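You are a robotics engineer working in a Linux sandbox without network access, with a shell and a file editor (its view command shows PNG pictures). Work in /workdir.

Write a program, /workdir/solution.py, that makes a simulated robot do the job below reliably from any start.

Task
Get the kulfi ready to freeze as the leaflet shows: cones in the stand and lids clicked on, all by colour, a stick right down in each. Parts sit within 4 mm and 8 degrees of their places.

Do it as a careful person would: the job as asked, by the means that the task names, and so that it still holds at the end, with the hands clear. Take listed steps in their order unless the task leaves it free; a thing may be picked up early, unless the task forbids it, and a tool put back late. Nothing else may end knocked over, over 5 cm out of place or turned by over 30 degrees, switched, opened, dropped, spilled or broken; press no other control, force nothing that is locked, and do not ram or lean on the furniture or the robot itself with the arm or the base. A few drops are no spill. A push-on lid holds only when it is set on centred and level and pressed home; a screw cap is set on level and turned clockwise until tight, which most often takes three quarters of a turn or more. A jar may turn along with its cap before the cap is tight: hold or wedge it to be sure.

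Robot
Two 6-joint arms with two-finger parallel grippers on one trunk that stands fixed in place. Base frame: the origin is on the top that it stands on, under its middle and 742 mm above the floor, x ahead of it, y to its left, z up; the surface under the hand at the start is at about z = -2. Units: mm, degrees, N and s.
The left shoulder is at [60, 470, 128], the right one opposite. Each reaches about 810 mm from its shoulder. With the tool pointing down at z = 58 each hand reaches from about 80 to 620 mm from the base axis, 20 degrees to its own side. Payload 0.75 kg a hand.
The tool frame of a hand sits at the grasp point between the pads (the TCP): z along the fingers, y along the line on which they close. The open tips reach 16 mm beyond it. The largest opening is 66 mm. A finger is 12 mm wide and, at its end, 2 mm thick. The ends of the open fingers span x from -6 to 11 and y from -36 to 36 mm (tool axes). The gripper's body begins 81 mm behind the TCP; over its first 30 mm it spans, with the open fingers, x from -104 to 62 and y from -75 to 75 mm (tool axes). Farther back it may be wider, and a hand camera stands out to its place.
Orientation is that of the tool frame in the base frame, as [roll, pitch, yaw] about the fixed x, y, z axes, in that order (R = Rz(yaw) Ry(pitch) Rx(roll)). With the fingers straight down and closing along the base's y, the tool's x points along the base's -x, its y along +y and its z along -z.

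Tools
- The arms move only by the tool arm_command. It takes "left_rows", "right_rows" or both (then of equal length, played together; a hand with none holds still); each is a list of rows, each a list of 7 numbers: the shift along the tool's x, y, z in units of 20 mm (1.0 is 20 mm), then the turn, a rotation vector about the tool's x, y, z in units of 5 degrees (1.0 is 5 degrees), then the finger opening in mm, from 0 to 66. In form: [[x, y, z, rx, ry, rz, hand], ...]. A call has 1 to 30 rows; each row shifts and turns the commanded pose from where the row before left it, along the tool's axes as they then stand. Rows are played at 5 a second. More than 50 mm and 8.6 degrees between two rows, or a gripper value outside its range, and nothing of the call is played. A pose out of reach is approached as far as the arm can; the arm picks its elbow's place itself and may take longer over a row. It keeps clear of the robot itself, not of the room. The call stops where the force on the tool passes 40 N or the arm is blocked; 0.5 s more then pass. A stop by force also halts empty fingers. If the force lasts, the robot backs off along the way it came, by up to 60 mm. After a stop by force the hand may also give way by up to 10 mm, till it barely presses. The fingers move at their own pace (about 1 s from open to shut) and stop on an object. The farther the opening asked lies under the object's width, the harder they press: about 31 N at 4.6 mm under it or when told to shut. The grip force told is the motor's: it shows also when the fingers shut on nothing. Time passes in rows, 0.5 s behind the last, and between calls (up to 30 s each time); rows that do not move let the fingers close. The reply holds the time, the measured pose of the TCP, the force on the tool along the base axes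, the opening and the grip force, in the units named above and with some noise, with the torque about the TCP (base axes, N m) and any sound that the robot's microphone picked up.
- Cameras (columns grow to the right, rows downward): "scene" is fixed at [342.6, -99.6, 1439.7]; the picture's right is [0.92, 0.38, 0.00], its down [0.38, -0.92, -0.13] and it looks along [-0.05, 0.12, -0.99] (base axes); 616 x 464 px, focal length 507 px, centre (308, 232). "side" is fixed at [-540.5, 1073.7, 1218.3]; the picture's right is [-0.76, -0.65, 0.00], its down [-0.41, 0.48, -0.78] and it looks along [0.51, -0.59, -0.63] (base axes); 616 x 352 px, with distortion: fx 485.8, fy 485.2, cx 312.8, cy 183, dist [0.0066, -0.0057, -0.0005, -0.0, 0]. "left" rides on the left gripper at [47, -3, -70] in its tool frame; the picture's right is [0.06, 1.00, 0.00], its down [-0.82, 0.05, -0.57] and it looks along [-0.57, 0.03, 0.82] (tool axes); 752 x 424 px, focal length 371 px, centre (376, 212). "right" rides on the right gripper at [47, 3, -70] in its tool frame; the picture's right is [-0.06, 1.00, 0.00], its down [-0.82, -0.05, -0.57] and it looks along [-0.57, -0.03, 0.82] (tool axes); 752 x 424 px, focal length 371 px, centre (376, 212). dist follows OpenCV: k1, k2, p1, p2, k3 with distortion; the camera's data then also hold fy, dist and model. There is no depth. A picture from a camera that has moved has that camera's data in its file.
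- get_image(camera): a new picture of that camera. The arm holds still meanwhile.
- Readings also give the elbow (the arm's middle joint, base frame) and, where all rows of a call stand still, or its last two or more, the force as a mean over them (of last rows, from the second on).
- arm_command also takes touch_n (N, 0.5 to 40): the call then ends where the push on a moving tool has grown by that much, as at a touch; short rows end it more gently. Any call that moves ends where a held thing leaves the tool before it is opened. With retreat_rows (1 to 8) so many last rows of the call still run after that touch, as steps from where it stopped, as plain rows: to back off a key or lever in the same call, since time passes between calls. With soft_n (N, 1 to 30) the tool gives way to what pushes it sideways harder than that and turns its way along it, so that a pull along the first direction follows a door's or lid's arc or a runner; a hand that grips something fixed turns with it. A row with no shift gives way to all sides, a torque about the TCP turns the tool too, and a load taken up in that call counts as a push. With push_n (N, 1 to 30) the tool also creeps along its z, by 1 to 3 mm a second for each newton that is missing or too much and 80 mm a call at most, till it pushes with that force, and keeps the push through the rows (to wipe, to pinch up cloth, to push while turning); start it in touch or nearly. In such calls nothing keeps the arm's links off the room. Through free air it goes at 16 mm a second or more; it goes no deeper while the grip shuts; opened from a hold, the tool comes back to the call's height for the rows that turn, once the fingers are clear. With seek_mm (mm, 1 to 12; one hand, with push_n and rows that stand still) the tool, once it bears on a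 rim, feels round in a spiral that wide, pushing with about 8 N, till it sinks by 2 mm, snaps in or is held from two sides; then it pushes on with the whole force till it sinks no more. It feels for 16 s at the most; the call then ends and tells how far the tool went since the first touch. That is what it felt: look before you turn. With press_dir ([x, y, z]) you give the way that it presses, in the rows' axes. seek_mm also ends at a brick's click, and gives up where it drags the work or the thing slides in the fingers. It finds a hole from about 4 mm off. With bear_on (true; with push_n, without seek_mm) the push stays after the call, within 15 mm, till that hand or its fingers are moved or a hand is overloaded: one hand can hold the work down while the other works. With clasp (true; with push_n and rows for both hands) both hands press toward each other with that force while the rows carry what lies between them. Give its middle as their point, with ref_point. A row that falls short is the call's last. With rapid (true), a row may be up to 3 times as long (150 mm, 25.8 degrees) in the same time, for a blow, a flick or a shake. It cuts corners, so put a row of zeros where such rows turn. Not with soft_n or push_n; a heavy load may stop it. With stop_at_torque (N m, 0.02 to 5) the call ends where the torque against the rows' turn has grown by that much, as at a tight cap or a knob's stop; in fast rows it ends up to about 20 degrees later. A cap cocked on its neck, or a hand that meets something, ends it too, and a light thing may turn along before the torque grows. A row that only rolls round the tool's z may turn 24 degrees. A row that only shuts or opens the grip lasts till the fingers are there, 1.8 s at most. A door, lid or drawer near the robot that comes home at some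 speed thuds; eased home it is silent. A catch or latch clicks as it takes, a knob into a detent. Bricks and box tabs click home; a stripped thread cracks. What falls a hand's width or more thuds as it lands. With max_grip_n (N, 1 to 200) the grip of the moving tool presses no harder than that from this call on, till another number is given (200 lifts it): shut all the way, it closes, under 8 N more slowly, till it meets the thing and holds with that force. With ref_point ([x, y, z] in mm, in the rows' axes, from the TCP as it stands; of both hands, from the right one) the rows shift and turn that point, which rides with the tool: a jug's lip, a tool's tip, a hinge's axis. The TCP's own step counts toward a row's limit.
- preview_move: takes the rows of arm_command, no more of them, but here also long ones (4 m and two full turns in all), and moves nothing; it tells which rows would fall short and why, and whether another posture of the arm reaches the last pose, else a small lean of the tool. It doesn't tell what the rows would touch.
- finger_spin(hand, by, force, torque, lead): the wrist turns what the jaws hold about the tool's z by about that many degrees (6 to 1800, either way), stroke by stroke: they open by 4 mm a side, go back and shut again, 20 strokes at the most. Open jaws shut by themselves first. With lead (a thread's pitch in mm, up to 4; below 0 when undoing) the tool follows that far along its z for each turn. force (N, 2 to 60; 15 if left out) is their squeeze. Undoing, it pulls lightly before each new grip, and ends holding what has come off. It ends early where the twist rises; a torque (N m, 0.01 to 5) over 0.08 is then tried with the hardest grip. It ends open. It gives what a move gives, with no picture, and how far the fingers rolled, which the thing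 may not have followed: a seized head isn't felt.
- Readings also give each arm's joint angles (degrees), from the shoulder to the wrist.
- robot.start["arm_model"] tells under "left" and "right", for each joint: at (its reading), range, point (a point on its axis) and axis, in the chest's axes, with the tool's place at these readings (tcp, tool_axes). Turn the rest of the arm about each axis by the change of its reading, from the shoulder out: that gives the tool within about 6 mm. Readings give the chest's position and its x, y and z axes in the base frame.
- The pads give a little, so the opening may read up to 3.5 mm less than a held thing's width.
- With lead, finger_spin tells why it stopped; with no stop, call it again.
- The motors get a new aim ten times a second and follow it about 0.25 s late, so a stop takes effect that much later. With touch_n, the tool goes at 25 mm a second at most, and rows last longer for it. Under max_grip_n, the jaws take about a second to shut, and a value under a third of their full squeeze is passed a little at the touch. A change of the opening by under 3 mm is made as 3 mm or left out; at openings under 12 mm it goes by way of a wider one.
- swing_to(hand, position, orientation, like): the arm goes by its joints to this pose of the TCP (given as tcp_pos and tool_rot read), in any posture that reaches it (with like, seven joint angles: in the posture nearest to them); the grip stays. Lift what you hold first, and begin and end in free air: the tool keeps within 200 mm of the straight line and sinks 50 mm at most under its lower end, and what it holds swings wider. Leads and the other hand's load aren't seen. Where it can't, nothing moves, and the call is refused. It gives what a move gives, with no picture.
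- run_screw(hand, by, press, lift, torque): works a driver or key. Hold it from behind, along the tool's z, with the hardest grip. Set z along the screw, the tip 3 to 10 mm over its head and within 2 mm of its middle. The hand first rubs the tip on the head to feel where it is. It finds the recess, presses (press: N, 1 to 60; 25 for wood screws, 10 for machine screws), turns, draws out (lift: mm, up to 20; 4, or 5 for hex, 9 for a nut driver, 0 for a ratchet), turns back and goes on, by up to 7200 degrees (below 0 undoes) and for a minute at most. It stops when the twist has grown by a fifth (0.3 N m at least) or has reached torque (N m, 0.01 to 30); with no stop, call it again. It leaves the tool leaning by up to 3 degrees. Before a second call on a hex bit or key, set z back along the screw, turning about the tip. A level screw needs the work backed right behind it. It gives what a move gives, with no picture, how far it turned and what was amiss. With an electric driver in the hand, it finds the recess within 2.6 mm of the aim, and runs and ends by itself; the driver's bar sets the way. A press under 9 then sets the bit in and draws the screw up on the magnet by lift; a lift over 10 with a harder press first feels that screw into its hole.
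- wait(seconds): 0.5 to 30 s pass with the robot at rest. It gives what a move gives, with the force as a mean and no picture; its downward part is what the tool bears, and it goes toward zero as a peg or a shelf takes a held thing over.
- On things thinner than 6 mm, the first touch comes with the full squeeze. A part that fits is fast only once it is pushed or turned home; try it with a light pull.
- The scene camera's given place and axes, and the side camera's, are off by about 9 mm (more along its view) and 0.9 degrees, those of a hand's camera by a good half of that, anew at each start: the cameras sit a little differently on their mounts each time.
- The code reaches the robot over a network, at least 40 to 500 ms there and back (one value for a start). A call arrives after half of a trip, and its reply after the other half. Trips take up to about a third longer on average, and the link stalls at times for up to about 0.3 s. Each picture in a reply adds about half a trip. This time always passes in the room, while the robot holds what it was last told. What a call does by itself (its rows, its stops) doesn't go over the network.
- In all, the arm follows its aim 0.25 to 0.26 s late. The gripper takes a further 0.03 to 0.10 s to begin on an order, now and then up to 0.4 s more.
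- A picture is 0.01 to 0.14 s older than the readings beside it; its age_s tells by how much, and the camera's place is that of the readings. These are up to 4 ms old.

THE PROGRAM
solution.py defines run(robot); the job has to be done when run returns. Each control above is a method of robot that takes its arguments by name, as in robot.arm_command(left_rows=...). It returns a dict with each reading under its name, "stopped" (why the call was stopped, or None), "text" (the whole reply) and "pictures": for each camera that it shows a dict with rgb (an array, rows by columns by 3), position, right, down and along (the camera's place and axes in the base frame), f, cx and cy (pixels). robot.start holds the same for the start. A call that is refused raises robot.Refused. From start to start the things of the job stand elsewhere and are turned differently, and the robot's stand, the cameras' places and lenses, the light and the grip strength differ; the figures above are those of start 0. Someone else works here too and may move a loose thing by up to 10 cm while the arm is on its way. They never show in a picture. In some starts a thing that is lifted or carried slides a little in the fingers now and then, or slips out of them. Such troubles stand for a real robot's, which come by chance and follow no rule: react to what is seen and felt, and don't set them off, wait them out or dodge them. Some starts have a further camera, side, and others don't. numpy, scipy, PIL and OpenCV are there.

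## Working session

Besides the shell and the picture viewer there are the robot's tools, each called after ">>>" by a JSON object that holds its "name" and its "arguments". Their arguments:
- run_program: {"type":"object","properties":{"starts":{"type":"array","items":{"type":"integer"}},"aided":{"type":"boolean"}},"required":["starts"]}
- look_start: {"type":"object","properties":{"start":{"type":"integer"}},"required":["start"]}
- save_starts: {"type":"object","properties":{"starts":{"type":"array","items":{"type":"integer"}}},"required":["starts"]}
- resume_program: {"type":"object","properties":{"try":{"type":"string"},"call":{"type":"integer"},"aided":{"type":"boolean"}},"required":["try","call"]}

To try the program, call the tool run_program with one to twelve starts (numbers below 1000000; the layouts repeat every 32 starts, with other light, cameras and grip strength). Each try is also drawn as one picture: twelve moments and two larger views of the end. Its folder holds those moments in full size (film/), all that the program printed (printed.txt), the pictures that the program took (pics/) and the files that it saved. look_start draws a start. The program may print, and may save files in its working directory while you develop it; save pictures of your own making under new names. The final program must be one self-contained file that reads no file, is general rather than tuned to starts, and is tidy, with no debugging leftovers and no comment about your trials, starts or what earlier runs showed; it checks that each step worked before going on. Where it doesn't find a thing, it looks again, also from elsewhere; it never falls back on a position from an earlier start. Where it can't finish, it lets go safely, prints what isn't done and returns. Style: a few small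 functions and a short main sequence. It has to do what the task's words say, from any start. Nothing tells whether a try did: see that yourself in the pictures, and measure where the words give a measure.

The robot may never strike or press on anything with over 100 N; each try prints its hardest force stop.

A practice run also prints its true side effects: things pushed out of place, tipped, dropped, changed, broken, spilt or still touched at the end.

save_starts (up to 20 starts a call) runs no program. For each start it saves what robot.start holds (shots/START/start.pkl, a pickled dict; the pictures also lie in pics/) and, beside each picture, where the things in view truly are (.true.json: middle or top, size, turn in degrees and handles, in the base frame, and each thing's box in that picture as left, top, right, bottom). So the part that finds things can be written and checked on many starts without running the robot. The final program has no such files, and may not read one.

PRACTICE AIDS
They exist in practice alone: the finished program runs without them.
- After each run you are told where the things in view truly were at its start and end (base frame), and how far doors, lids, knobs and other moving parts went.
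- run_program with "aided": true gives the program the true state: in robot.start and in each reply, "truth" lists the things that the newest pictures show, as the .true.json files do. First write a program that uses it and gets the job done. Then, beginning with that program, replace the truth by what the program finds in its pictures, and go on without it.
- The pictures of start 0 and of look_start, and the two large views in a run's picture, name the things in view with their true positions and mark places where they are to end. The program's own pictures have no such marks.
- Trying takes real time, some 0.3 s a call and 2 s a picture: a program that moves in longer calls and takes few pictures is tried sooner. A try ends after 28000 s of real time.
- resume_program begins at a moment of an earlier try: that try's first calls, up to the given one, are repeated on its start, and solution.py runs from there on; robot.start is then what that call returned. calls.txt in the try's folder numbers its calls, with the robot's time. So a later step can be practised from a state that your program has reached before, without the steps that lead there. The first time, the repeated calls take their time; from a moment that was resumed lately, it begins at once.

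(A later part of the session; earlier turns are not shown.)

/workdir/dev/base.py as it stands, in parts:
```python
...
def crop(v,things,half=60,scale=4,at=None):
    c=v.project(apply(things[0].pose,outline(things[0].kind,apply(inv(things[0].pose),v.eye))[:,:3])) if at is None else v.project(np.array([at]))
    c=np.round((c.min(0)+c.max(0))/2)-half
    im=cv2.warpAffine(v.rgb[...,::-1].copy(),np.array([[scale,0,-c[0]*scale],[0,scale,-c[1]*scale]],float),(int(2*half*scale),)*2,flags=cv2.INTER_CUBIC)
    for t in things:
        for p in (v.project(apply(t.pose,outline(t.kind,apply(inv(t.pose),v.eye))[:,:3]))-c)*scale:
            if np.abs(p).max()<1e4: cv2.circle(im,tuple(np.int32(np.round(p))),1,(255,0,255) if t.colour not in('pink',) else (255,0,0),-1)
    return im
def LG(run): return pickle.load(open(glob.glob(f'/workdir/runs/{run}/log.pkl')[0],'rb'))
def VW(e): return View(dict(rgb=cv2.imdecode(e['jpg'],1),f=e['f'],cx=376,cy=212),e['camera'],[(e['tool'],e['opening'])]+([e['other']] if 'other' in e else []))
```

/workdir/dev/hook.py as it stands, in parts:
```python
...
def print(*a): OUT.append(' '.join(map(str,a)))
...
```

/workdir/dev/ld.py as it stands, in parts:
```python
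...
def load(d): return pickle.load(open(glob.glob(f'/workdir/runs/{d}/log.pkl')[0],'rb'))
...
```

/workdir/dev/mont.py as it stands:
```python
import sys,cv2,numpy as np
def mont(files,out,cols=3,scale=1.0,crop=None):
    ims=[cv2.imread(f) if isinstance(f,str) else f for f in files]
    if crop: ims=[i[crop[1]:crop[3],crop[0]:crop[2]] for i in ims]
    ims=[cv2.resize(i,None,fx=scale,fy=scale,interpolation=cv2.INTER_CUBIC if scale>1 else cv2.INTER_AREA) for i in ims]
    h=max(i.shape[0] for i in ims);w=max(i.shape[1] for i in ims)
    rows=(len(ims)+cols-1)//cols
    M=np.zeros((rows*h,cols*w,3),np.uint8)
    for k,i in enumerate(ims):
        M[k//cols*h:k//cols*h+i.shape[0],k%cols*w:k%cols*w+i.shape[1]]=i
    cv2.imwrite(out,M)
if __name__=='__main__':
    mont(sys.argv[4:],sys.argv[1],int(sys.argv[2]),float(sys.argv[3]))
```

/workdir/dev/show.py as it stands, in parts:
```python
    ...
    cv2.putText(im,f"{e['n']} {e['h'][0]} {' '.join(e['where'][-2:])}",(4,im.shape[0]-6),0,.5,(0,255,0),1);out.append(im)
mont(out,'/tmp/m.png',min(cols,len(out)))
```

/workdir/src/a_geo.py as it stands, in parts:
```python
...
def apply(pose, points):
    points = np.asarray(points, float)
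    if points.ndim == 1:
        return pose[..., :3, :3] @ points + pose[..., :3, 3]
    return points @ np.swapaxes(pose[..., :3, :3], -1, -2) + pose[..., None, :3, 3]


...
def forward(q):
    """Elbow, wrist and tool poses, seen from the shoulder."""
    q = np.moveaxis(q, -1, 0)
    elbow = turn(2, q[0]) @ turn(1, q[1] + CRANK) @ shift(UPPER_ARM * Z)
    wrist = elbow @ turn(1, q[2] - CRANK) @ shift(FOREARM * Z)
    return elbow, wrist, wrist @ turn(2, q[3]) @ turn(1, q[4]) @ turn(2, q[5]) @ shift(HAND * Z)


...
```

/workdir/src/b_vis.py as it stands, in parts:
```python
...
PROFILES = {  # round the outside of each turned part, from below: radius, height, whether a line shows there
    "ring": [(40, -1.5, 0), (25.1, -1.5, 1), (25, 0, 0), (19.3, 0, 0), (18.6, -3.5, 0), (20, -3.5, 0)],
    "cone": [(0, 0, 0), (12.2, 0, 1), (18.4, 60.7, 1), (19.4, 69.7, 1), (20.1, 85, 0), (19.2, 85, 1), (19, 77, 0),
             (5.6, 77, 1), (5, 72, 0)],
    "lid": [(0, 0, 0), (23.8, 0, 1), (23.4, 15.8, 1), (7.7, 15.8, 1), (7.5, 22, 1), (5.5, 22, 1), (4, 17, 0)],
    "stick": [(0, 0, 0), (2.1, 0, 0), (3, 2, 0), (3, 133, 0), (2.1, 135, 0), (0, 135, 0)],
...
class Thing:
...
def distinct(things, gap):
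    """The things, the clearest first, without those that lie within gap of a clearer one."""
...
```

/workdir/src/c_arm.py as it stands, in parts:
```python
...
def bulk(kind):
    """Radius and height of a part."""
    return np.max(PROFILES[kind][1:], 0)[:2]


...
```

```bash
cd /workdir && awk '/\] lid/{p=1} p' runs/012_start3/out.txt | tr -s ' ' | cut -c1-230 | head -105
```

```text
[236 502s] lid blue 2
 measure lid [238] 0.88 [-0.2 0.2 2.1] foot [-0.3 0.6 2.1] z -41.1 d[-3.9 2.4 -2.9] tilt 0/0 rel[330.8 -60.6 -44. ]
 picked 42.6 d[-3. 1.4 -2.4] tilt 1/1 rel[334. -60.7 4. ]
 measure lid [247, 249] 0.78 [-1.1 0.2 -0.7] foot [-1.4 0.7 -0.7] z 53.0 d[-1.9 0.8 1. ] tilt 1/3 rel[ 1.7 -3.3 54. ]
 measure cone [247, 249] 0.72 [-1. 1.2 -0.8] foot [ 0. 2.2 -0.8] z -47.0 d[-0.6 -1.3 0.5] tilt 0/2 rel[ 0.4 -2.6 -46.5]
 lined [ 59. 45. 47. -10. 73. -149.] [0. 0.3 0.3] 0.3 [10.4, 19.0, 1.5] 46.2 d[-1.9 0.7 0.7] tilt 2/0 rel[-0.2 -3.9 39. ] []
 -3 [ 0.4 0.2 -3. ] 0.2 [11.2, 18.3, 0.7] 46.2 d[-2.2 0.8 1. ] tilt 2/0 rel[-0.2 -3.9 36. ] []
 -8 [ -0.6 -0.5 -11.1] 0.1 [-5.3, -8.7, -0.7] 46.2 d[-1.3 0.5 0.1] tilt 2/0 rel[ 0.7 -3.6 27. ] []
 F5 [ -1.1 -0.8 -11.5] 0.1 [4.1, 6.9, 8.0] 46.2 d[-1.8 0.8 0.5] tilt 2/0 rel[ 1. -4.5 27. ] []
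 F10 [ -0.7 -0.6 -12.9] 0.1 [8.2, 13.2, 12.6] 46.2 d[-2.2 0.6 0.9] tilt 2/0 rel[ 1. -4.5 26. ] ['heard: snap']
 F15 [ -0.7 -0.6 -12.9] 0.0 [4.6, 4.6, 12.5] 46.2 d[-2.2 0.6 0.9] tilt 2/0 rel[ 1. -4.5 26. ] []
 F20 [ -0.8 -1.1 -13.2] 0.2 [14.8, 23.1, 23.9] 46.2 d[-2.1 1. 1.1] tilt 2/0 rel[ 1. -4.5 26. ] []
 F0 [ -0.8 -0.4 -13.2] 0.1 [-0.2, -0.8, 2.0] 46.2 d[-2.1 0.4 1.2] tilt 2/0 rel[ 1. -4.5 26. ] []
 measure lid [262, 263] 0.85 [ 2.6 -0.9 -0.2] foot [ 2.5 -1. -0.2] z 25.3 d[-2.5 0.9 -0.3] tilt 0/0 rel[ 0.1 -1.7 25. ]
[263 550s] done
[264 556s] lid pink 1
 measure lid [266] 0.71 [ 1. -0.8 0.6] foot [ 1. -0.6 0.6] z -40.5 d[-4.5 1.1 -3.5] tilt 0/1 rel[343.4 96.3 -44. ]
 picked 43.9 d[-4.7 0.7 -2.5] tilt 1/1 rel[346.2 94. 5. ]
 measure lid [274, 276] 0.77 [-0.5 -0.5 -1.4] foot [-0.5 0.1 -1.4] z 52.1 d[-2.7 0.9 0.9] tilt 1/2 rel[ 1.5 -3. 53. ]
 measure cone [274, 276] 0.77 [-0.4 2.6 -0.4] foot [-0.2 4. -0.4] z -46.6 d[-2.7 -2.3 0.1] tilt 0/1 rel[ 1.2 -2.1 -46.5]
 lined [ 63. 47. 41. -5. 93. -136.] [0.3 0.1 3.6] 0.1 [-6.0, -9.3, -0.6] 47.6 d[-1.8 0.4 1. ] tilt 2/0 rel[-1. -1.7 43. ] []
 off [ 1.3 -0.4 -0.1] 0.3 [-8.6, -16.4, -3.0] 47.6 d[-1.8 0.8 0.6] tilt 2/0 rel[-1.3 -0.8 39. ] []
 -3 [ 2.4 1. -0.7] 0.5 [9.3, 18.4, 4.0] 47.6 d[-1.8 1.5 0.3] tilt 2/1 rel[-3.5 -0.4 38. ] []
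 -8 [ 3.9 0.3 -4.2] 0.6 [3.1, 4.3, 9.4] 47.6 d[-2.2 1.1 0.7] tilt 9/1 rel[-2.8 0.9 35. ] []
 F5 [ 4.1 0.1 -6.1] 0.6 [3.5, 3.7, 11.7] 47.4 d[-1.5 1.3 0.6] tilt 17/1 rel[-3.1 1.8 33. ] []
 F10 [ 3.5 -0.5 -9.5] 0.3 [-1.7, -5.3, 12.6] 47.4 d[-1.9 1.9 2.1] tilt 20/0 rel[-2.8 0.9 31. ] []
 F15 [ 3.4 -0.7 -9.6] 0.2 [4.7, 8.0, 20.2] 47.4 d[-1.8 1.1 2.2] tilt 20/0 rel[-1.9 1.2 31. ] []
 F20 [ 2.9 -0.5 -11.8] 0.1 [-1.0, -2.7, 17.7] 46.9 d[-2.3 0.9 3.4] tilt 19/0 rel[-1.6 0.2 30. ] []
 F0 [ 2.5 -0.3 -11.8] 0.2 [-7.9, -16.2, -2.2] 46.9 d[-2. 0.7 4.3] tilt 19/0 rel[-1.6 0.2 31. ] []
 measure lid [291, 292] 0.49 [ 3. -0.5 3.7] foot [ 1.5 -0.8 3.8] z 29.7 d[-2.5 1.9 1.4] tilt 19/8 rel[-2.6 -0.1 31. ]
[292 605s] done
[293 612s] lid green 2
 measure lid [295] 0.87 [ 0.2 -0.1 1.6] foot [0.3 0.2 1.6] z -41.6 d[-3.4 0.5 -2.4] tilt 0/1 rel[269.7 114.9 -44. ]
 picked 43.7 d[-3.1 -0.3 -1.8] tilt 0/1 rel[272.2 113.6 6. ]
 measure lid [303, 306] 0.73 [ 0.7 1.2 -0.2] foot [ 1. 1.4 -0.2] z 58.2 d[-2.8 0.4 -0.2] tilt 1/2 rel[ 7.2 2.2 58. ]
 measure cone [303, 306] 0.69 [-2.2 2.8 2.6] foot [-2.4 6.7 3.4] z -42.8 d[-0.8 -1.1 -1.6] tilt 12/13 rel[ -1.5 -3.6 -45.5]
 lined [ 55. 44. 45. -4. 96. -62.] [-0.3 0.5 1.9] 0.1 [8.4, 12.2, 1.6] 47.1 d[-2.2 -0.1 0.1] tilt 1/0 rel[ 6.2 -1.2 42. ] []
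 -3 [ 1.1 -0. -2.1] 0.4 [4.6, 6.0, 2.7] 47.1 d[-2.5 0.4 0.1] tilt 1/0 rel[ 5.9 -0.3 38. ] []
 -8 [ 1.3 0.3 -9.5] 0.3 [-3.6, -5.4, 1.6] 47.1 d[-1.8 -0. 0.5] tilt 1/0 rel[ 5.6 0.7 31. ] []
 push10 [ 3.1 -0. -14.8] 0.6 [5.5, 4.2, 13.8] 46.9 d[-2.5 0.4 0.8] tilt 12/1 rel[ 5.3 1.6 26. ] []
 push20 [ 4.6 1.3 -16.1] 2.0 [6.5, 5.6, 23.0] 46.9 d[-1.8 0.3 2.1] tilt 12/2 rel[ 3.7 3.3 26. ] ['heard: snap']
 measure lid [317, 318] 0.82 [ 2.6 -0.8 -1.8] foot [ 2.1 1.1 -1.6] z 25.9 d[-3.1 1.1 0.3] tilt 11/10 rel[ 5.6 0.7 26. ]
[318 661s] done
[319 668s] lid brown 2
 measure lid [321] 0.79 [0.4 0.7 1.3] foot [0.5 1. 1.3] z -42.4 d[-3.1 1.8 -1.6] tilt 0/0 rel[150.8 99.8 -44. ]
 picked 42.6 d[-3.4 0.5 -0.8] tilt 0/0 rel[154.3 98.7 5. ]
 measure lid [329, 332] 0.74 [-0.5 0.4 -0.8] foot [-0.5 0.6 -0.8] z 62.6 d[-2.1 0.8 0.4] tilt 0/0 rel[-1.7 -3.3 63. ]
 measure cone [329, 332] 0.77 [ 1.1 1. -0.9] foot [ 2.7 1.2 -0.9] z -46.8 d[-2.5 -2.2 0.3] tilt 0/2 rel[ -0.7 -3. -46.5]
 lined [59. 30. 70. 1. 84. -5.] [-0.6 0.4 -0.2] 0.3 [-6.9, -10.6, -1.8] 46.2 d[-1.5 1.4 1. ] tilt 1/0 rel[-3.6 -3.9 39. ] []
 off [-0. 2.9 0.1] 0.1 [-6.7, -11.6, -2.8] 46.2 d[-1.9 1. 0.7] tilt 1/0 rel[-5.5 -4.5 39. ] []
 -3 [ 0.8 4.3 -0.8] 0.3 [2.4, 4.7, 12.4] 46.2 d[-1.8 0.6 0.6] tilt 2/0 rel[-6.8 -3.8 38. ] []
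 -8 [ 1. 4.5 -2. ] 0.8 [0.9, 0.4, 15.3] 46.2 d[-1.9 1.5 0.8] tilt 5/1 rel[-7.7 -4.1 37. ] []
 F5 [ 1.2 4.3 -2.1] 0.8 [2.4, 3.2, 17.6] 46.2 d[-2. 1.7 0.9] tilt 6/1 rel[-7.7 -4.1 37. ] []
 F10 [ 1.3 3.4 -3.2] 0.6 [-1.9, -4.7, 18.1] 46.5 d[-2.2 1.6 1.1] tilt 9/1 rel[-6.8 -3.8 36. ] []
 F15 [ 1.6 3.5 -4.5] 0.7 [0.2, -2.9, 21.9] 46.5 d[-1.5 1.5 1.3] tilt 12/1 rel[-7.1 -2.9 35. ] []
 F20 [ 0.8 1.7 -10.6] 0.2 [3.0, 4.0, 26.5] 46.2 d[-0.8 3.1 3.4] tilt 24/0 rel[-7.1 -2.9 31. ] []
 F0 [ 0.7 1.9 -10.5] 0.2 [1.0, 1.3, 6.4] 46.2 d[-0.7 2.9 3.4] tilt 24/0 rel[-7.1 -2.9 31. ] []
 !! the brown lid isn't where it should be
 measure lid [348, 349] 0.74 [0. 0. 0.] foot [0. 0. 0.] z 25.7 d[0. 3.9 5.3] tilt 24/0 rel[-6.1 -2.6 31. ]
[349 719s] done
[350 725s] lid orange 2
 measure lid [352] 0.77 [ 1.3 -0.5 -0.5] foot [ 1.2 -0.2 -0.5] z -41.2 d[-4.1 0.1 -2.8] tilt 0/1 rel[ 78.2 135.5 -44. ]
 picked 43.7 d[-3.8 -1.2 -2.3] tilt 1/2 rel[ 81.7 134.4 -1. ]
 measure lid [360, 363] 0.76 [-2.8 0.2 -2.7] foot [-3. 0. -2.7] z 62.8 d[-1.7 0.7 0.2] tilt 1/1 rel[-1.6 -7.1 63. ]
 measure cone [360, 363] 0.74 [-0.9 0.6 -0.1] foot [-0. 1.3 -0.1] z -44.9 d[-0.1 -1.1 -0.2] tilt 8/7 rel[ 1.7 -0.9 -45.5]
 lined [ 52. 27. 75. -2. 83. -40.] [ 0.2 -0.3 2.3] 0.2 [2.1, 0.8, 4.4] 47.4 d[-1.5 1.4 0.3] tilt 2/0 rel[-3.8 -6.7 42. ] []
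 -3 [-0.3 0.2 -5.7] 0.1 [-0.4, -1.0, 2.4] 47.4 d[-2.1 1. 0.3] tilt 2/0 rel[-3.5 -7.7 34. ] []
 -8 [-0.3 0.2 -9.1] 0.1 [1.5, 3.0, 6.0] 47.4 d[-1.1 0.9 0.8] tilt 1/0 rel[-3.8 -6.7 31. ] []
 push10 [ 1.9 0.3 -13.1] 0.5 [2.5, 2.1, 8.6] 47.1 d[-1.1 1.9 0.8] tilt 9/1 rel[-5.3 -5.1 27. ] []
 push20 [ 3.4 1.7 -16.5] 1.7 [3.0, 2.5, 21.7] 46.7 d[-1.5 1.7 3.2] tilt 10/2 rel[-6.6 -4.4 26. ] ['heard: snap']
 measure lid [373, 374] 0.76 [ 2.6 -3. -0.2] foot [ 3.2 -4.2 -0.1] z 26.7 d[-3. 2.1 -0.6] tilt 7/7 rel[-2.2 -5.2 26. ]
[374 777s] done
[376 788s] stick blue 3
 measure stick [378] 0.84 [ 1.6 1.7 -0.8] foot [ 1.8 5. -0.8] z -42.2 d[-5. -0.6 -1.3] tilt 0/0 rel[395.1 194.4 -43.5]
 picked 4.8 d[-2.9 -1.7 -1.5] tilt 2/1 rel[395.1 194.4 1.5]
 measure stick [386, 388] 0.87 [ 2.5 -1.1 0.9] foot [ 6.2 -1.1 1. ] z 65.3 d[-2.6 0.3 0.3] tilt 3/3 rel[ 1.2 1.8 65.5]
 measure lid [386, 388] 0.85 [0.2 0.1 0.5] foot [0.2 0.1 0.5] z 25.8 d[-2.7 0.8 -0.8] tilt 0/0 rel[ 0.1 -1.7 25. ]
 lined [55. 38. 39. 3. 78. -3.] [-0.3 -0.3 3.9] 0.2 [-7.3, -10.9, -4.1] 4.8 d[-2.3 1. -0.2] tilt 0/0 rel[ 0.1 -1.7 51.5] []
 -8 [ 0.2 1.7 -7.9] 0.3 [12.3, 16.8, 5.7] 4.8 d[-2. 1.4 0.7] tilt 0/0 rel[-2.1 -1.3 40.5] []
 -30 [ 0.7 -0.3 -29.7] 0.1 [11.4, 16.4, 4.9] 4.8 d[-2.3 1.2 0.4] tilt 0/0 rel[-0.2 -0.7 18.5] []
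 -60 [ -0.3 0. -63.2] 0.1 [0.2, 0.5, 0.4] 4.8 d[-2.5 0.9 -0.1] tilt 0/0 rel[ 0.1 -1.7 -15.5] []
 -84 [ 0.1 1.7 -81. ] 0.5 [1.3, 2.2, 4.4] 4.8 d[-2.6 1.7 -0.2] tilt 0/1 rel[ -1.8 -2.3 -33.5] []
 -92 [ 2.4 0.9 -90.8] 0.5 [4.6, 4.4, 8.9] 4.8 d[-2.7 1.2 0.5] tilt 0/0 rel[ -1.4 -0.1 -42.5] []
 -96 [ 3.4 3.7 -90.5] 1.0 [3.9, 4.7, 11.0] 4.8 d[-3.4 0.1 0.2] tilt 1/1 rel[ -2.4 -0.3 -42.5] []
 measure stick [401, 402] 0.36 [16. 9.5 -3.6] foot [18.9 7.2 -3.5] z -47.7 d[-17.8 -8.7 5.3] tilt 1/3 rel[ -0.2 -0.7 -42.5]
[402 833s] done
[403 840s] stick pink 1
 !! the pink stick isn't where it should be
 measure stick [405] 0.81 [0. 0. 0.] foot [0. 0. 0.] z -40.9 d[-3.9 0. -2.6] tilt 0/1 rel[433.6 74.7 -43.5]
 picked 4.6 d[-2.9 1. -2.2] tilt 1/1 rel[433. 73.5 4.5]
 measure stick [414, 416] 0.93 [-0.9 -0.9 -0.8] foot [-1.7 -0.8 -0.8] z 69.1 d[-2.2 0.8 0.4] tilt 1/1 rel[-1.6 0.2 69.5]
 measure lid [414, 416] 0.83 [0.5 0.2 0.7] foot [-1. -1.4 1.1] z 30.8 d[-2.9 1.8 0.7] tilt 19/18 rel[-2.6 -0.1 31. ]
 lined [ 63. 32. 46. -7. 85. -155.] [ 1.4 -0.2 2.4] 0.2 [0.9, 2.2, 2.5] 4.6 d[-1.1 1.1 0.4] tilt 0/0 rel[-5.3 5.3 54.5] []
 -8 [ 1.5 -0.1 -3.8] 0.3 [8.5, 16.2, 8.4] 4.6 d[-2.3 1.3 0.6] tilt 0/0 rel[-5. 4.4 48.5] []
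 -30 [ 4.4 4.1 -11.6] 2.7 [6.7, 12.5, 11.7] 4.6 d[-4.6 -0.6 1.4] tilt 2/3 rel[-4.7 3.4 41.5] []
 -60 [ -1.7 -2.2 -62. ] 0.2 [0.6, 2.0, 5.2] 4.6 d[-4.4 -0.1 1.8] tilt 4/0 rel[-0.6 0.5 -8.5] []
 -84 [ -2.6 -1.5 -87.6] 0.6 [0.4, 2.0, 3.6] 4.6 d[-3.9 1. 1.4] tilt 4/1 rel[ -2.6 -0.1 -34.5] []
 -92 [ -2.1 -0.7 -95.4] 0.5 [1.3, 2.4, 4.4] 4.6 d[-4.2 0.3 1.2] tilt 3/0 rel[ -2.6 -0.1 -42.5] []
 -96 [ -0.3 -0.6 -95.5] 0.2 [3.5, 7.2, -0.4] 4.6 d[-4.7 0.3 1.3] tilt 4/0 rel[ -2.8 0.9 -42.5] []
 F5 [ -0.1 -2.3 -95.7] 0.1 [3.2, 8.4, 5.5] 4.6 d[-4.7 1.1 1.5] tilt 3/0 rel[ -1.9 1.2 -42.5] []
 F10 [ -2. -5. -95.9] 0.6 [0.5, 2.5, 8.0] 4.6 d[-4. 2.3 1.7] tilt 2/1 rel[ -0.6 0.5 -42.5] []
 F0 [ -2.3 -3.8 -95.6] 0.4 [0.0, 1.9, -2.2] 4.6 d[-2.7 1.3 1.4] tilt 2/0 rel[ -0.9 1.4 -42.5] []
 !! the pink stick isn't where it should be
 measure stick [433, 434] 0.93 [0. 0. 0.] foot [0. 0. 0.] z -40.3 d[-7.9 -2.1 -2.2] tilt 0/0 rel[ -0.1 -1.4 -42.5]
[434 897s] done
```

```bash
cd /workdir && awk '/\] lid/{exit} 1' runs/012_start3/out.txt | tr -s ' ' | cut -c1-200 | head -42; for s in 1 7 12; do echo == $s; head -1 runs/012_start$s/out.txt; grep -E '!!|\] (cone|lid|stick)|heard' runs/012_start$s/out.txt | tr -s ' ' | sed -E 's/ \[.*(.heard[^]]*)\]/ \1/' | cut -c1-130 | tr '\n' ';'; echo; done
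```

```text
[105 215s] br0.70 or0.69 bl0.66 gr0.70 pi0.71 pi0.78 br0.83 gr0.78 bl0.77 or0.73 br0.74 bl0.78 gr0.85 pi0.81 or0.84
[105 215s] cone orange 2
 measure cone [107] 0.76 [-1.9 -0.5 0.1] foot [-3.9 -1.5 0.1] z -43.4 d[ 0.2 -0.8 -0. ] tilt 0/1 rel[-269. -35.5 -43.5]
 picked 38.4 d[ 0.8 0.2 -0.2] tilt 1/2 rel[-271.5 -37.3 -1.5]
 measure cone [115, 118] 0.49 [ 5.2 -10.5 2.9] foot [ 2.5 -6.1 3.2] z 20.4 d[-5. 7.9 -2.7] tilt 1/5 rel[ 0.2 0.8 17.5]
 measure ring [115, 118] 0.89 [ 0.8 -1.9 1.2] foot [ 0.8 -1.9 1.2] z 1.2 no truth
 lined [-63. 40. 56. -0. 56. 12.] [-0.4 -1.7 3.1] 0.4 [4.2, -7.1, 2.4] 38.4 d[-4.7 8. -3.8] tilt 6/0 rel[-3.1 -5.5 0.5] []
 -15 [ 0.5 -2.8 -13.9] 0.5 [3.0, -4.3, 3.7] 38.4 d[-4.5 8. -3.8] tilt 7/0 rel[ -2.5 -4.2 -16.5] []
 -46.5 [ 1.3 -2.2 -43.4] 0.7 [-4.0, 5.9, 2.9] 38.2 d[-4.1 5.2 -2.3] tilt 12/1 rel[ -0.8 -2.7 -44.5] []
 measure cone [128, 129] 0.67 [-2.9 4.1 -0.1] foot [ 0.5 -4.5 0.5] z -44.8 d[-0.6 -0.2 -0.3] tilt 9/8 rel[ 1.7 -0.9 -45.5]
[129 260s] done
[130 267s] cone green 1
 measure cone [132] 0.82 [-0.9 -1.3 -1.3] foot [-0.2 -0.2 -1.3] z -44.9 d[-2.3 1.8 1.4] tilt 0/0 rel[-338.7 -296. -43.5]
 picked 39.1 d[-2.2 2. 0.6] tilt 0/0 rel[-339.8 -299.4 3.5]
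 measure cone [140, 142] 0.39 [-3. 9.1 -1.7] foot [-3.2 6.8 -1.7] z 12.9 d[ 0. -7.6 2.6] tilt 1/1 rel[-1.1 -1.4 15.5]
 measure ring [140, 142] 0.9 [ 0.3 0.3 -0.1] foot [ 0.3 0.3 -0.1] z -0.1 no truth
 lined [ -58. 47. 36. -1. 85. -155.] [0.2 0. 3.2] 0.1 [12.2, -18.8, 3.0] 39.1 d[ 0.5 -7.8 2.5] tilt 2/0 rel[6.9 3.2 5.5] []
 -15 [ -0.3 -0.9 -16.2] 0.1 [12.2, -20.9, 2.4] 38.9 d[-0.1 -4.9 2.8] tilt 5/0 rel[ 5.3 1.6 -13.5] []
 -46.5 [ 0.2 -0.2 -46.1] 0.2 [0.3, -0.3, 5.6] 38.6 d[-2.3 0.4 3.7] tilt 16/0 rel[ 0.1 -2. -42.5] []
 measure cone [151, 152] 0.74 [ 0.8 -5.5 -0.5] foot [-1.7 6.1 0.5] z -46.2 d[-3.1 3.2 1.3] tilt 12/10 rel[ -1.5 -3.6 -45.5]
[152 312s] done
[153 318s] cone brown 0
 measure cone [156] 0.74 [-0.8 0.6 1.4] foot [-0.9 1.5 1.5] z -44.1 d[-0.8 0.5 0.6] tilt 0/1 rel[-193. -113. -43.5]
 picked 40.0 d[-0.6 -0.9 0.4] tilt 0/1 rel[-193.6 -114.3 2.5]
 measure cone [164, 167] 0.61 [ 1.2 -2.8 0.7] foot [ 1.4 -5.1 0.7] z 17.2 d[-3. 2.9 -0.7] tilt 1/1 rel[ 0.2 -2.7 16.5]
 measure ring [164, 167] 0.89 [ 0.1 -1.8 1.4] foot [ 0.1 -1.8 1.4] z 1.4 no truth
 lined [-65. 41. 47. 1. 84. 11.] [-0.3 -0.5 2.2] 0.1 [8.4, -18.4, 2.2] 40.0 d[-2.5 2.8 -0.1] tilt 0/0 rel[ 0.2 -2.7 3.5] []
 -15 [ -0.5 0.1 -15.5] 0.1 [-3.5, 4.3, -1.7] 40.0 d[-2.3 3.3 -0.4] tilt 0/0 rel[ -0.7 -3. -14.5] []
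 -46.5 [ 0.5 0.6 -47.7] 0.2 [2.8, -4.3, 6.0] 40.0 d[-3.1 2.8 -0.2] tilt 1/0 rel[ -0.7 -3. -46.5] []
 measure cone [177, 178] 0.7 [-1.7 3.8 -0.9] foot [-2.5 5.5 -0.8] z -45.9 d[-0.7 -0.1 -0.6] tilt 0/1 rel[ -1.7 -3.3 -46.5]
[178 366s] done
[180 376s] cone blue 83
 measure cone [182] 0.46 [-1.2 0.5 -1.5] foot [-1.2 0.1 1.8] z -39.8 d[-0.8 1.1 -0.2] tilt 84/86 rel[-335.4 -12.2 -79.5]
 picked 38.4 d[ 18.2 19.2 -28.8] tilt 2/86 rel[-358.3 -2.5 -25.5]
 measure cone [194, 197] 0.54 [-2.9 2.9 0.6] foot [-3.5 2. 0.6] z 20.3 d[-1.3 -1. 3.2] tilt 1/0 rel[-0.8 -2. 23.5]
 measure ring [194, 197] 0.83 [-0.2 0.1 -0.1] foot [-0.2 0.1 -0.1] z -0.1 no truth
 lined [-53. 43. 44. 4. 94. -8.] [ 0.5 1.1 -0.9] 0.1 [8.2, -11.0, 3.4] 38.4 d[-1. -0.8 3.5] tilt 1/0 rel[-0.2 -0.7 2.5] []
 -15 [ 0.9 -0.5 -14.2] 0.2 [5.9, -7.8, 0.1] 38.4 d[-1.2 -0.3 2.8] tilt 1/0 rel[ 0.8 -0.4 -11.5] []
 -46.5 [ -0.9 0.8 -49.8] 0.3 [4.0, -6.1, 5.2] 38.4 d[-0.7 -0.5 3.3] tilt 1/0 rel[ 0.1 -1.7 -46.5] []
 measure cone [207, 208] 0.71 [-0.6 -0.4 0.4] foot [-2.2 0.6 0.4] z -46.2 d[-1.2 0.3 -0.3] tilt 0/2 rel[ 0.4 -2.6 -46.5]
[208 429s] done
[210 438s] cone pink 2
== 1
[106 213s] br0.67 gr0.68 pi0.72 or0.68 bl0.73 or0.72 pi0.83 gr0.75 br0.80 bl0.65 pi0.85 br0.86 or0.86 gr0.86 bl0.84
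[106 213s] cone orange 2;[128 258s] cone brown 2;[150 304s] cone green 3;[174 356s] cone blue 0;[199 410s] cone pink 0;[226 473s] lid blue 23;[227 476s] !!! the right arm was stopped: stopped in row 15 (right hand): the arm was blocked (upper arm on something outside); th;[231 482s] lid pink 1; F10 'heard: snap', 'hardest press of base, trunk or arm so far: 41 N';[261 538s] lid green 0;[289 596s] lid brown 1; !! the brown lid isn't where it should be;[317 652s] lid orange 1; !! the orange lid isn't where it should be;[345 713s] stick blue 2;[346 716s] !!! the right arm was stopped: stopped in row 9 (right hand): the arm was blocked (upper arm on something outside); the;[350 721s] stick pink 1; !! the pink stick isn't where it should be;[382 782s] stick green 3;[389 795s] !!! the right arm has no room there ['hardest press of base, trunk or arm so far: 41 N'] d[-6. -1.4 -0.2] tilt 2/6 rel[;[393 801s] stick brown 2; !! the brown stick isn't where it should be;[426 863s] stick orange 3; !! the orange stick isn't where it should be; !! the orange lid isn't where it should be; !! the orange stick isn't where it should be;
== 7
[110 213s] or0.73 pi0.73 bl0.61 gr0.60 bl0.71 gr0.73 pi0.74 br0.72 or0.69 bl0.86 or0.85 gr0.81 pi0.86 br0.85
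[110 213s] cone orange 0;[134 260s] cone green 84;[141 274s] !!! the grip missed it [] d[-0.7 4.6 -1.7] tilt 84/88 rel[-262.7 -424.3 -78.5];[145 279s] cone blue 83;[156 295s] !!! the left arm has no room there [] d[ 7.8 1.2 -20.4] tilt 13/86 rel[-360.8 -194.9 -22.5];[160 300s] cone pink 0;[185 354s] lid blue 2;[192 365s] !!! the right arm has no room there [] d[-1.2 1.5 -2.1] tilt 1/2 rel[328.3 72.8 -9. ];[196 371s] lid pink 2;[226 426s] lid green 0;[233 440s] !!! the right arm has no room there [] d[ 2.2 2.7 -0.1] tilt 0/1 rel[111.3 249.6 4. ];[237 445s] lid brown 1;
== 12
[112 222s] br0.70 or0.70 pi0.76 bl0.72 gr0.80 br0.80 pi0.79 gr0.77 bl0.69 or0.75 or0.86 br0.82 gr0.86 bl0.85 pi0.86
[112 222s] cone orange 1;[138 273s] cone brown 0;[163 330s] cone green 1;[189 385s] cone blue 2;[214 441s] cone pink 2;[241 502s] lid blue 19; F10 'heard: snap';[270 560s] lid pink 1;[301 616s] lid green 0; push10 'heard: snap';[325 666s] lid brown 1;[356 720s] lid orange 1; !! the orange cone isn't where it should be; !! the orange lid isn't where it should be;[386 788s] stick blue 1;[413 842s] stick pink 3; !! the pink stick isn't where it should be;[443 899s] stick green 5; !! the green stick isn't where it should be;[473 959s] stick brown 0; !! the brown stick isn't where it should be; !! the brown stick isn't where it should be;[505 1017s] stick orange 2; !! the orange lid isn't where it should be; !! the orange stick isn't where it should be;
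```

```bash
cd /workdir && cat > dev/zoom.py <<'E'
"""zoom.py run:n[:kind] ... [hNN] [xS] [cN] [plain]: crops round the best fit"""
from base import *
half,scale,cols,plain=80,2,5,False;out=[];C={}
for a in sys.argv[1:]:
    if a=='plain': plain=True
    elif a[0]=='h': half=int(a[1:])
    elif a[0]=='x': scale=float(a[1:])
    elif a[0]=='c' and a[1:].isdigit(): cols=int(a[1:])
    elif '_' in a: L,F=LG(a)
    elif a in PROFILES: kind=a
    else:
        e=[e for e in L if e['n']==int(a)][0];v=VW(e)
        T=distinct([Thing(k,c,p,s) for ns,k,c,p,s,_ in F if e['n'] in ns and k==kind],25)[:1]
        at=apply(T[0].pose,Z*bulk(kind)[1]/2) if T else apply(v.camera,[0,-45,200])
        im=crop(v,[] if plain else T,half,scale,at);cv2.putText(im,f"{a} {T[0].support if T else 0:.2f}",(4,14),0,.5,(0,160,0),1);out.append(im)
mont(out,'/tmp/m.png',min(cols,len(out)))
E
python dev/zoom.py 012_start3 cone h95 c4 115 118 140 142 164 167 194 197
```

```text
(no output)
```

View /tmp/m.png

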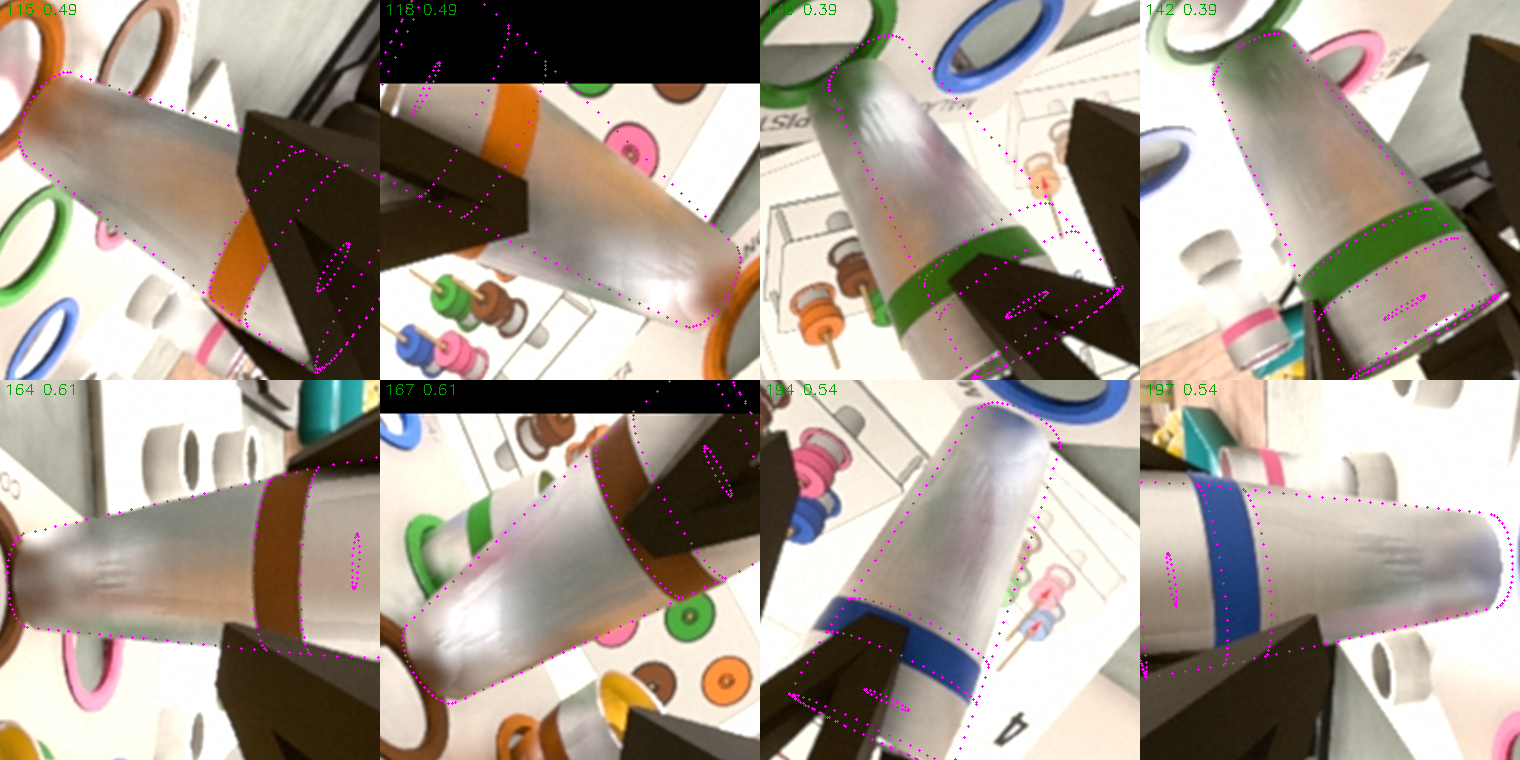

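```bash
cd /workdir && cat > dev/b1.py <<'E'
from base import *
for f in sorted(glob.glob('/workdir/runs/01[0-2]_*/log.pkl')):
    L,F=pickle.load(open(f,'rb'));m=(0,)
    for e in L:
        if 'aims' in e and e['h']=='right':
            if e['r']['stopped'] and 'blocked' in e['r']['stopped']: print(f[14:-8],e['n'],'q0',e['q0'].round(),'q',e['q'].round(),'goal',e['aims'][-1].round(),e['r']['right_elbow'],e['r']['stopped'][11:17],e['aims'][int(e['r']['stopped'].split()[3])].round(),e['where'][-3:-1])
            elif not e['r']['stopped']:
                E=forward(e['aims'])[0][:,:3,3]+[60,-470,128];i=E[:,1].argmin()
                if E[i,1]<m[0]: m=(E[i,1],e['n'],E[i].round(),e['aims'][i].round())
    print(f[14:-8],'free min',m[1:])
E
python dev/b1.py; python - <<'E'
import cv2,glob,sys
sys.path.insert(0,'/workdir/dev');from mont import mont
fs=[glob.glob(f'/workdir/shots/{s}/pics/*{c}.png') for s,c in((1,'scene'),(3,'scene'),(0,'side'),(1,'side'),(12,'scene'),(7,'scene'))]
mont([cv2.resize(cv2.imread(f[0]),(500,376)) for f in fs if f],'/tmp/m.png',3)
E
```

```text
010_start0 free min (78, array([ -31., -518.,  416.]), array([ 28., -31., 112.,  -9.,  73., -66.]))
010_start12 free min (77, array([ -34., -514.,  416.]), array([ 25., -31., 110.,  -8.,  77., -58.]))
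010_start7 free min (77, array([ -26., -526.,  416.]), array([ 33., -31., 117., -11.,  68., -78.]))
011_start0 150 q0 [ 15. -51. 115.   0. 100.  53.] q [ 15. -51. 115.   0. 100.  58.] goal [ 18. -51. 114.   0. 100.  63.] [-128.9, -519.1, 363.1] row 7  [ 17. -51. 114.   0. 100.  60.] ['<module>', 'run']
011_start0 free min (149, array([-129., -523.,  363.]), array([ 16., -51., 114.,   0., 100.,  53.]))
011_start1 151 q0 [ 15. -51. 115.   0.  99.  53.] q [ 15. -51. 115.   0.  99.  59.] goal [ 18. -51. 114.   0. 100.  63.] [-128.0, -519.0, 364.0] row 8  [ 17. -51. 114.   0. 100.  61.] ['<module>', 'run']
011_start1 free min (150, array([-129., -520.,  363.]), array([ 15., -51., 114.,   1., 100.,  52.]))
011_start3 free min (153, array([-114., -564.,  362.]), array([ 28., -51., 115.,   0., 100.,  93.]))
012_start0 50 q0 [ -0. -51. 115.  -0. 100.  -0.] q [ 26. -31. 113.  -8.  74. -66.] goal [  69.   -3.  108.  -21.   36. -159.] [-34.0, -516.1, 416.1] row 19 [ 32. -28. 111. -10.  70. -74.] ['go_best', 'travel']
012_start0 free min (1, array([ -39., -501.,  416.]), array([ 17., -31., 103.,  -0.,  97.,  17.]))
012_start1 227 q0 [  0. -50. 115.  -0. 100.   1.] q [ 24. -36. 122.  -0.  83. -43.] goal [  70.  -10.  131.   -1.   57. -113.] [-55.9, -522.2, 405.9] row 15 [ 32. -32. 122.  -1.  80. -51.] ['pick', 'travel']
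012_start1 346 q0 [ -4. -51. 115.   2. 100.  -4.] q [ 24. -35. 117.  -8.  99.  55.] goal [ 66. -10. 118. -22.  98. 137.] [-53.0, -520.9, 407.9] row 9  [ 36. -28. 116. -12.  98.  77.] ['pick', 'travel']
012_start1 free min (228, array([ -56., -522.,  406.]), array([ 24., -36., 122.,  -0.,  83., -43.]))
012_start12 free min (240, array([ -36., -531.,  412.]), array([ 32., -33., 118., -31.,  84., -44.]))
012_start3 free min (180, array([ -35., -519.,  414.]), array([ 27., -32., 116., -25.,  91., -27.]))
012_start7 free min (134, array([ -25., -542.,  413.]), array([ 40., -33., 119., -20.,  89.,  18.]))
```

View /tmp/m.png

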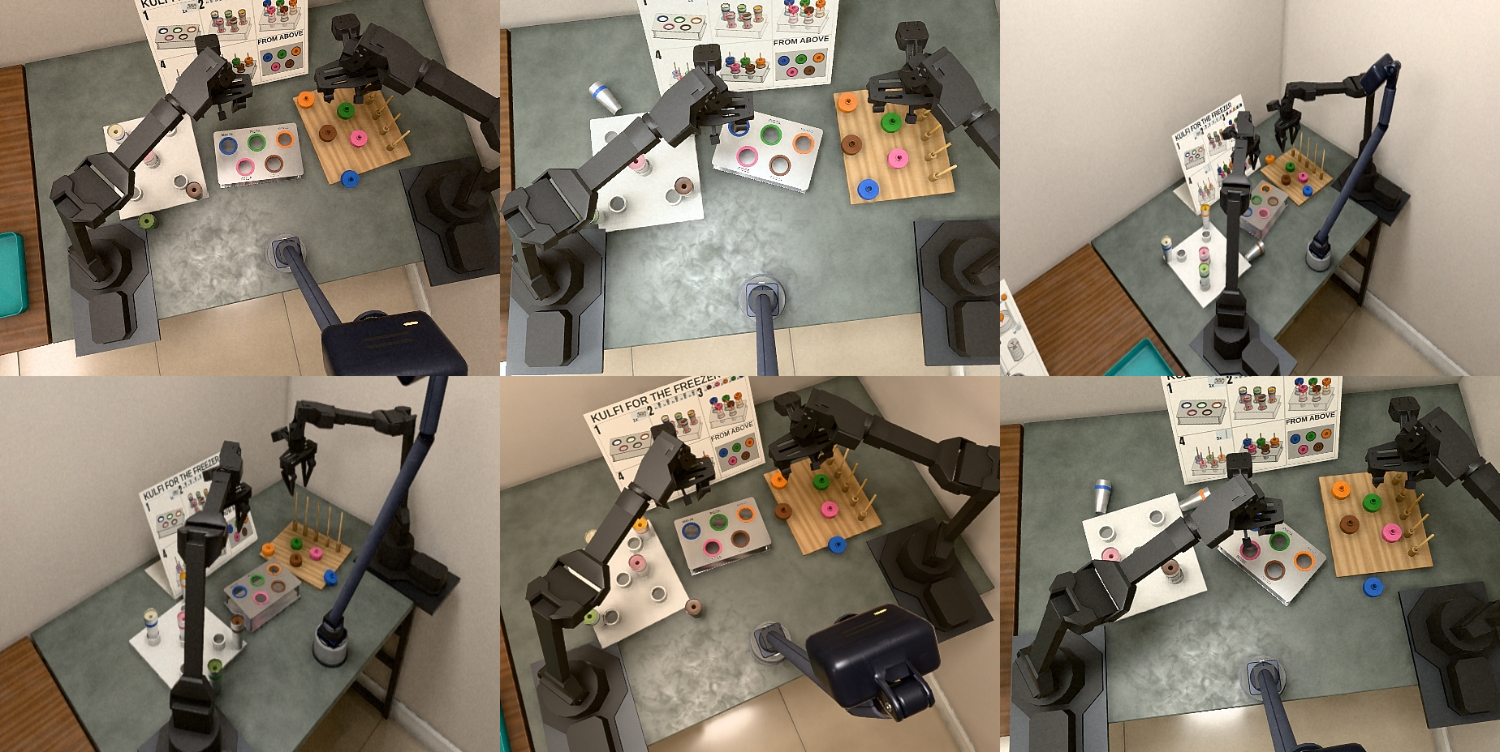

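```bash
cd /workdir && python dev/show.py 012_start7 34-56 135-159 s.5; python - <<'E'
import sys;sys.path.insert(0,'dev')
from base import *
L,F=LG('012_start7')
for e in L:
    if 135<e['n']<160 and 'aims' in e and e['h']=='left': print(e['n'],e['q'].round(),e['tool'][:3,3],e['r']['left_grip_width'],e['r']['left_force'])
E
```

```text
136 [ -31.  -21.  143.   12.   68. -132.] [232.07 419.02  76.85] 61.6 [-0.2, -0.8, 4.6]
138 [ -29.  -17.  147.   14.   61. -134.] [230.76 427.42  47.05] 61.6 [0.2, -0.7, 5.0]
139 [ -29.  -16.  147.   14.   60. -134.] [231.34 428.06  43.65] 61.6 [-0.1, -0.9, 4.8]
140 [ -29.  -16.  147.   14.   60. -134.] [231.34 428.16  43.65] 61.6 [0.4, -1.7, 4.5]
141 [ -29.  -16.  147.   14.   60. -134.] [233.22 427.08  45.82] 0.0 [-1.0, -2.2, 16.9]
142 [ -29.  -16.  148.   14.   60. -134.] [230.85 428.32  42.54] 65.5 [2.6, -2.3, 2.4]
143 [ -29.  -24.  141.   13.   75. -130.] [227.78 431.76 100.55] 65.5 [0.2, -0.3, -6.3]
146 [-13.  30.  78.  -2.  73.  -8.] [535.5  357.7   66.96] 61.6 [-10.8, 2.2, -1.4]
148 [-13.  32.  81.  -2.  68.  -7.] [535.4  358.26  36.88] 61.6 [2.0, -0.7, 3.6]
149 [-13.  34.  82.  -2.  65.  -6.] [535.78 358.45  15.9 ] 61.6 [2.6, -0.9, 2.9]
150 [-13.  34.  82.  -2.  64.  -7.] [537.75 357.82  15.45] 61.6 [10.0, -3.0, -1.0]
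151 [-13.  34.  82.  -2.  64.  -7.] [537.86 358.11  15.47] 38.2 [3.8, -1.2, -0.9]
152 [-13.  29.  75.  -2.  77.  -7.] [535.29 359.12  91.82] 38.2 [0.8, -0.2, -6.1]
153 [-13.  29.  75.  -2.  77.  -7.] [535.78 358.62  93.02] 37.8 [-0.7, 0.5, -5.8]
154 [-13.  29.  75.  -2.  77.  -7.] [535.88 358.62  93.02] 37.8 [-0.6, -0.4, -6.6]
155 [-13.  29.  75.  -2.  77.  -7.] [535.88 358.62  93.02] 37.8 [-1.5, -0.6, -6.0]
156 [-13.  29.  75.  -2.  78.  -7.] [536.18 358.42  93.42] 37.1 [-1.1, -0.1, -5.9]
157 [-13.  29.  75.  -2.  77.  -7.] [536.37 359.22  94.35] 65.9 [2.9, -0.2, -4.4]
158 [-13.  27.  66.  -2.  88.  -7.] [536.39 359.59 157.03] 65.9 [0.0, -1.0, -5.1]
```

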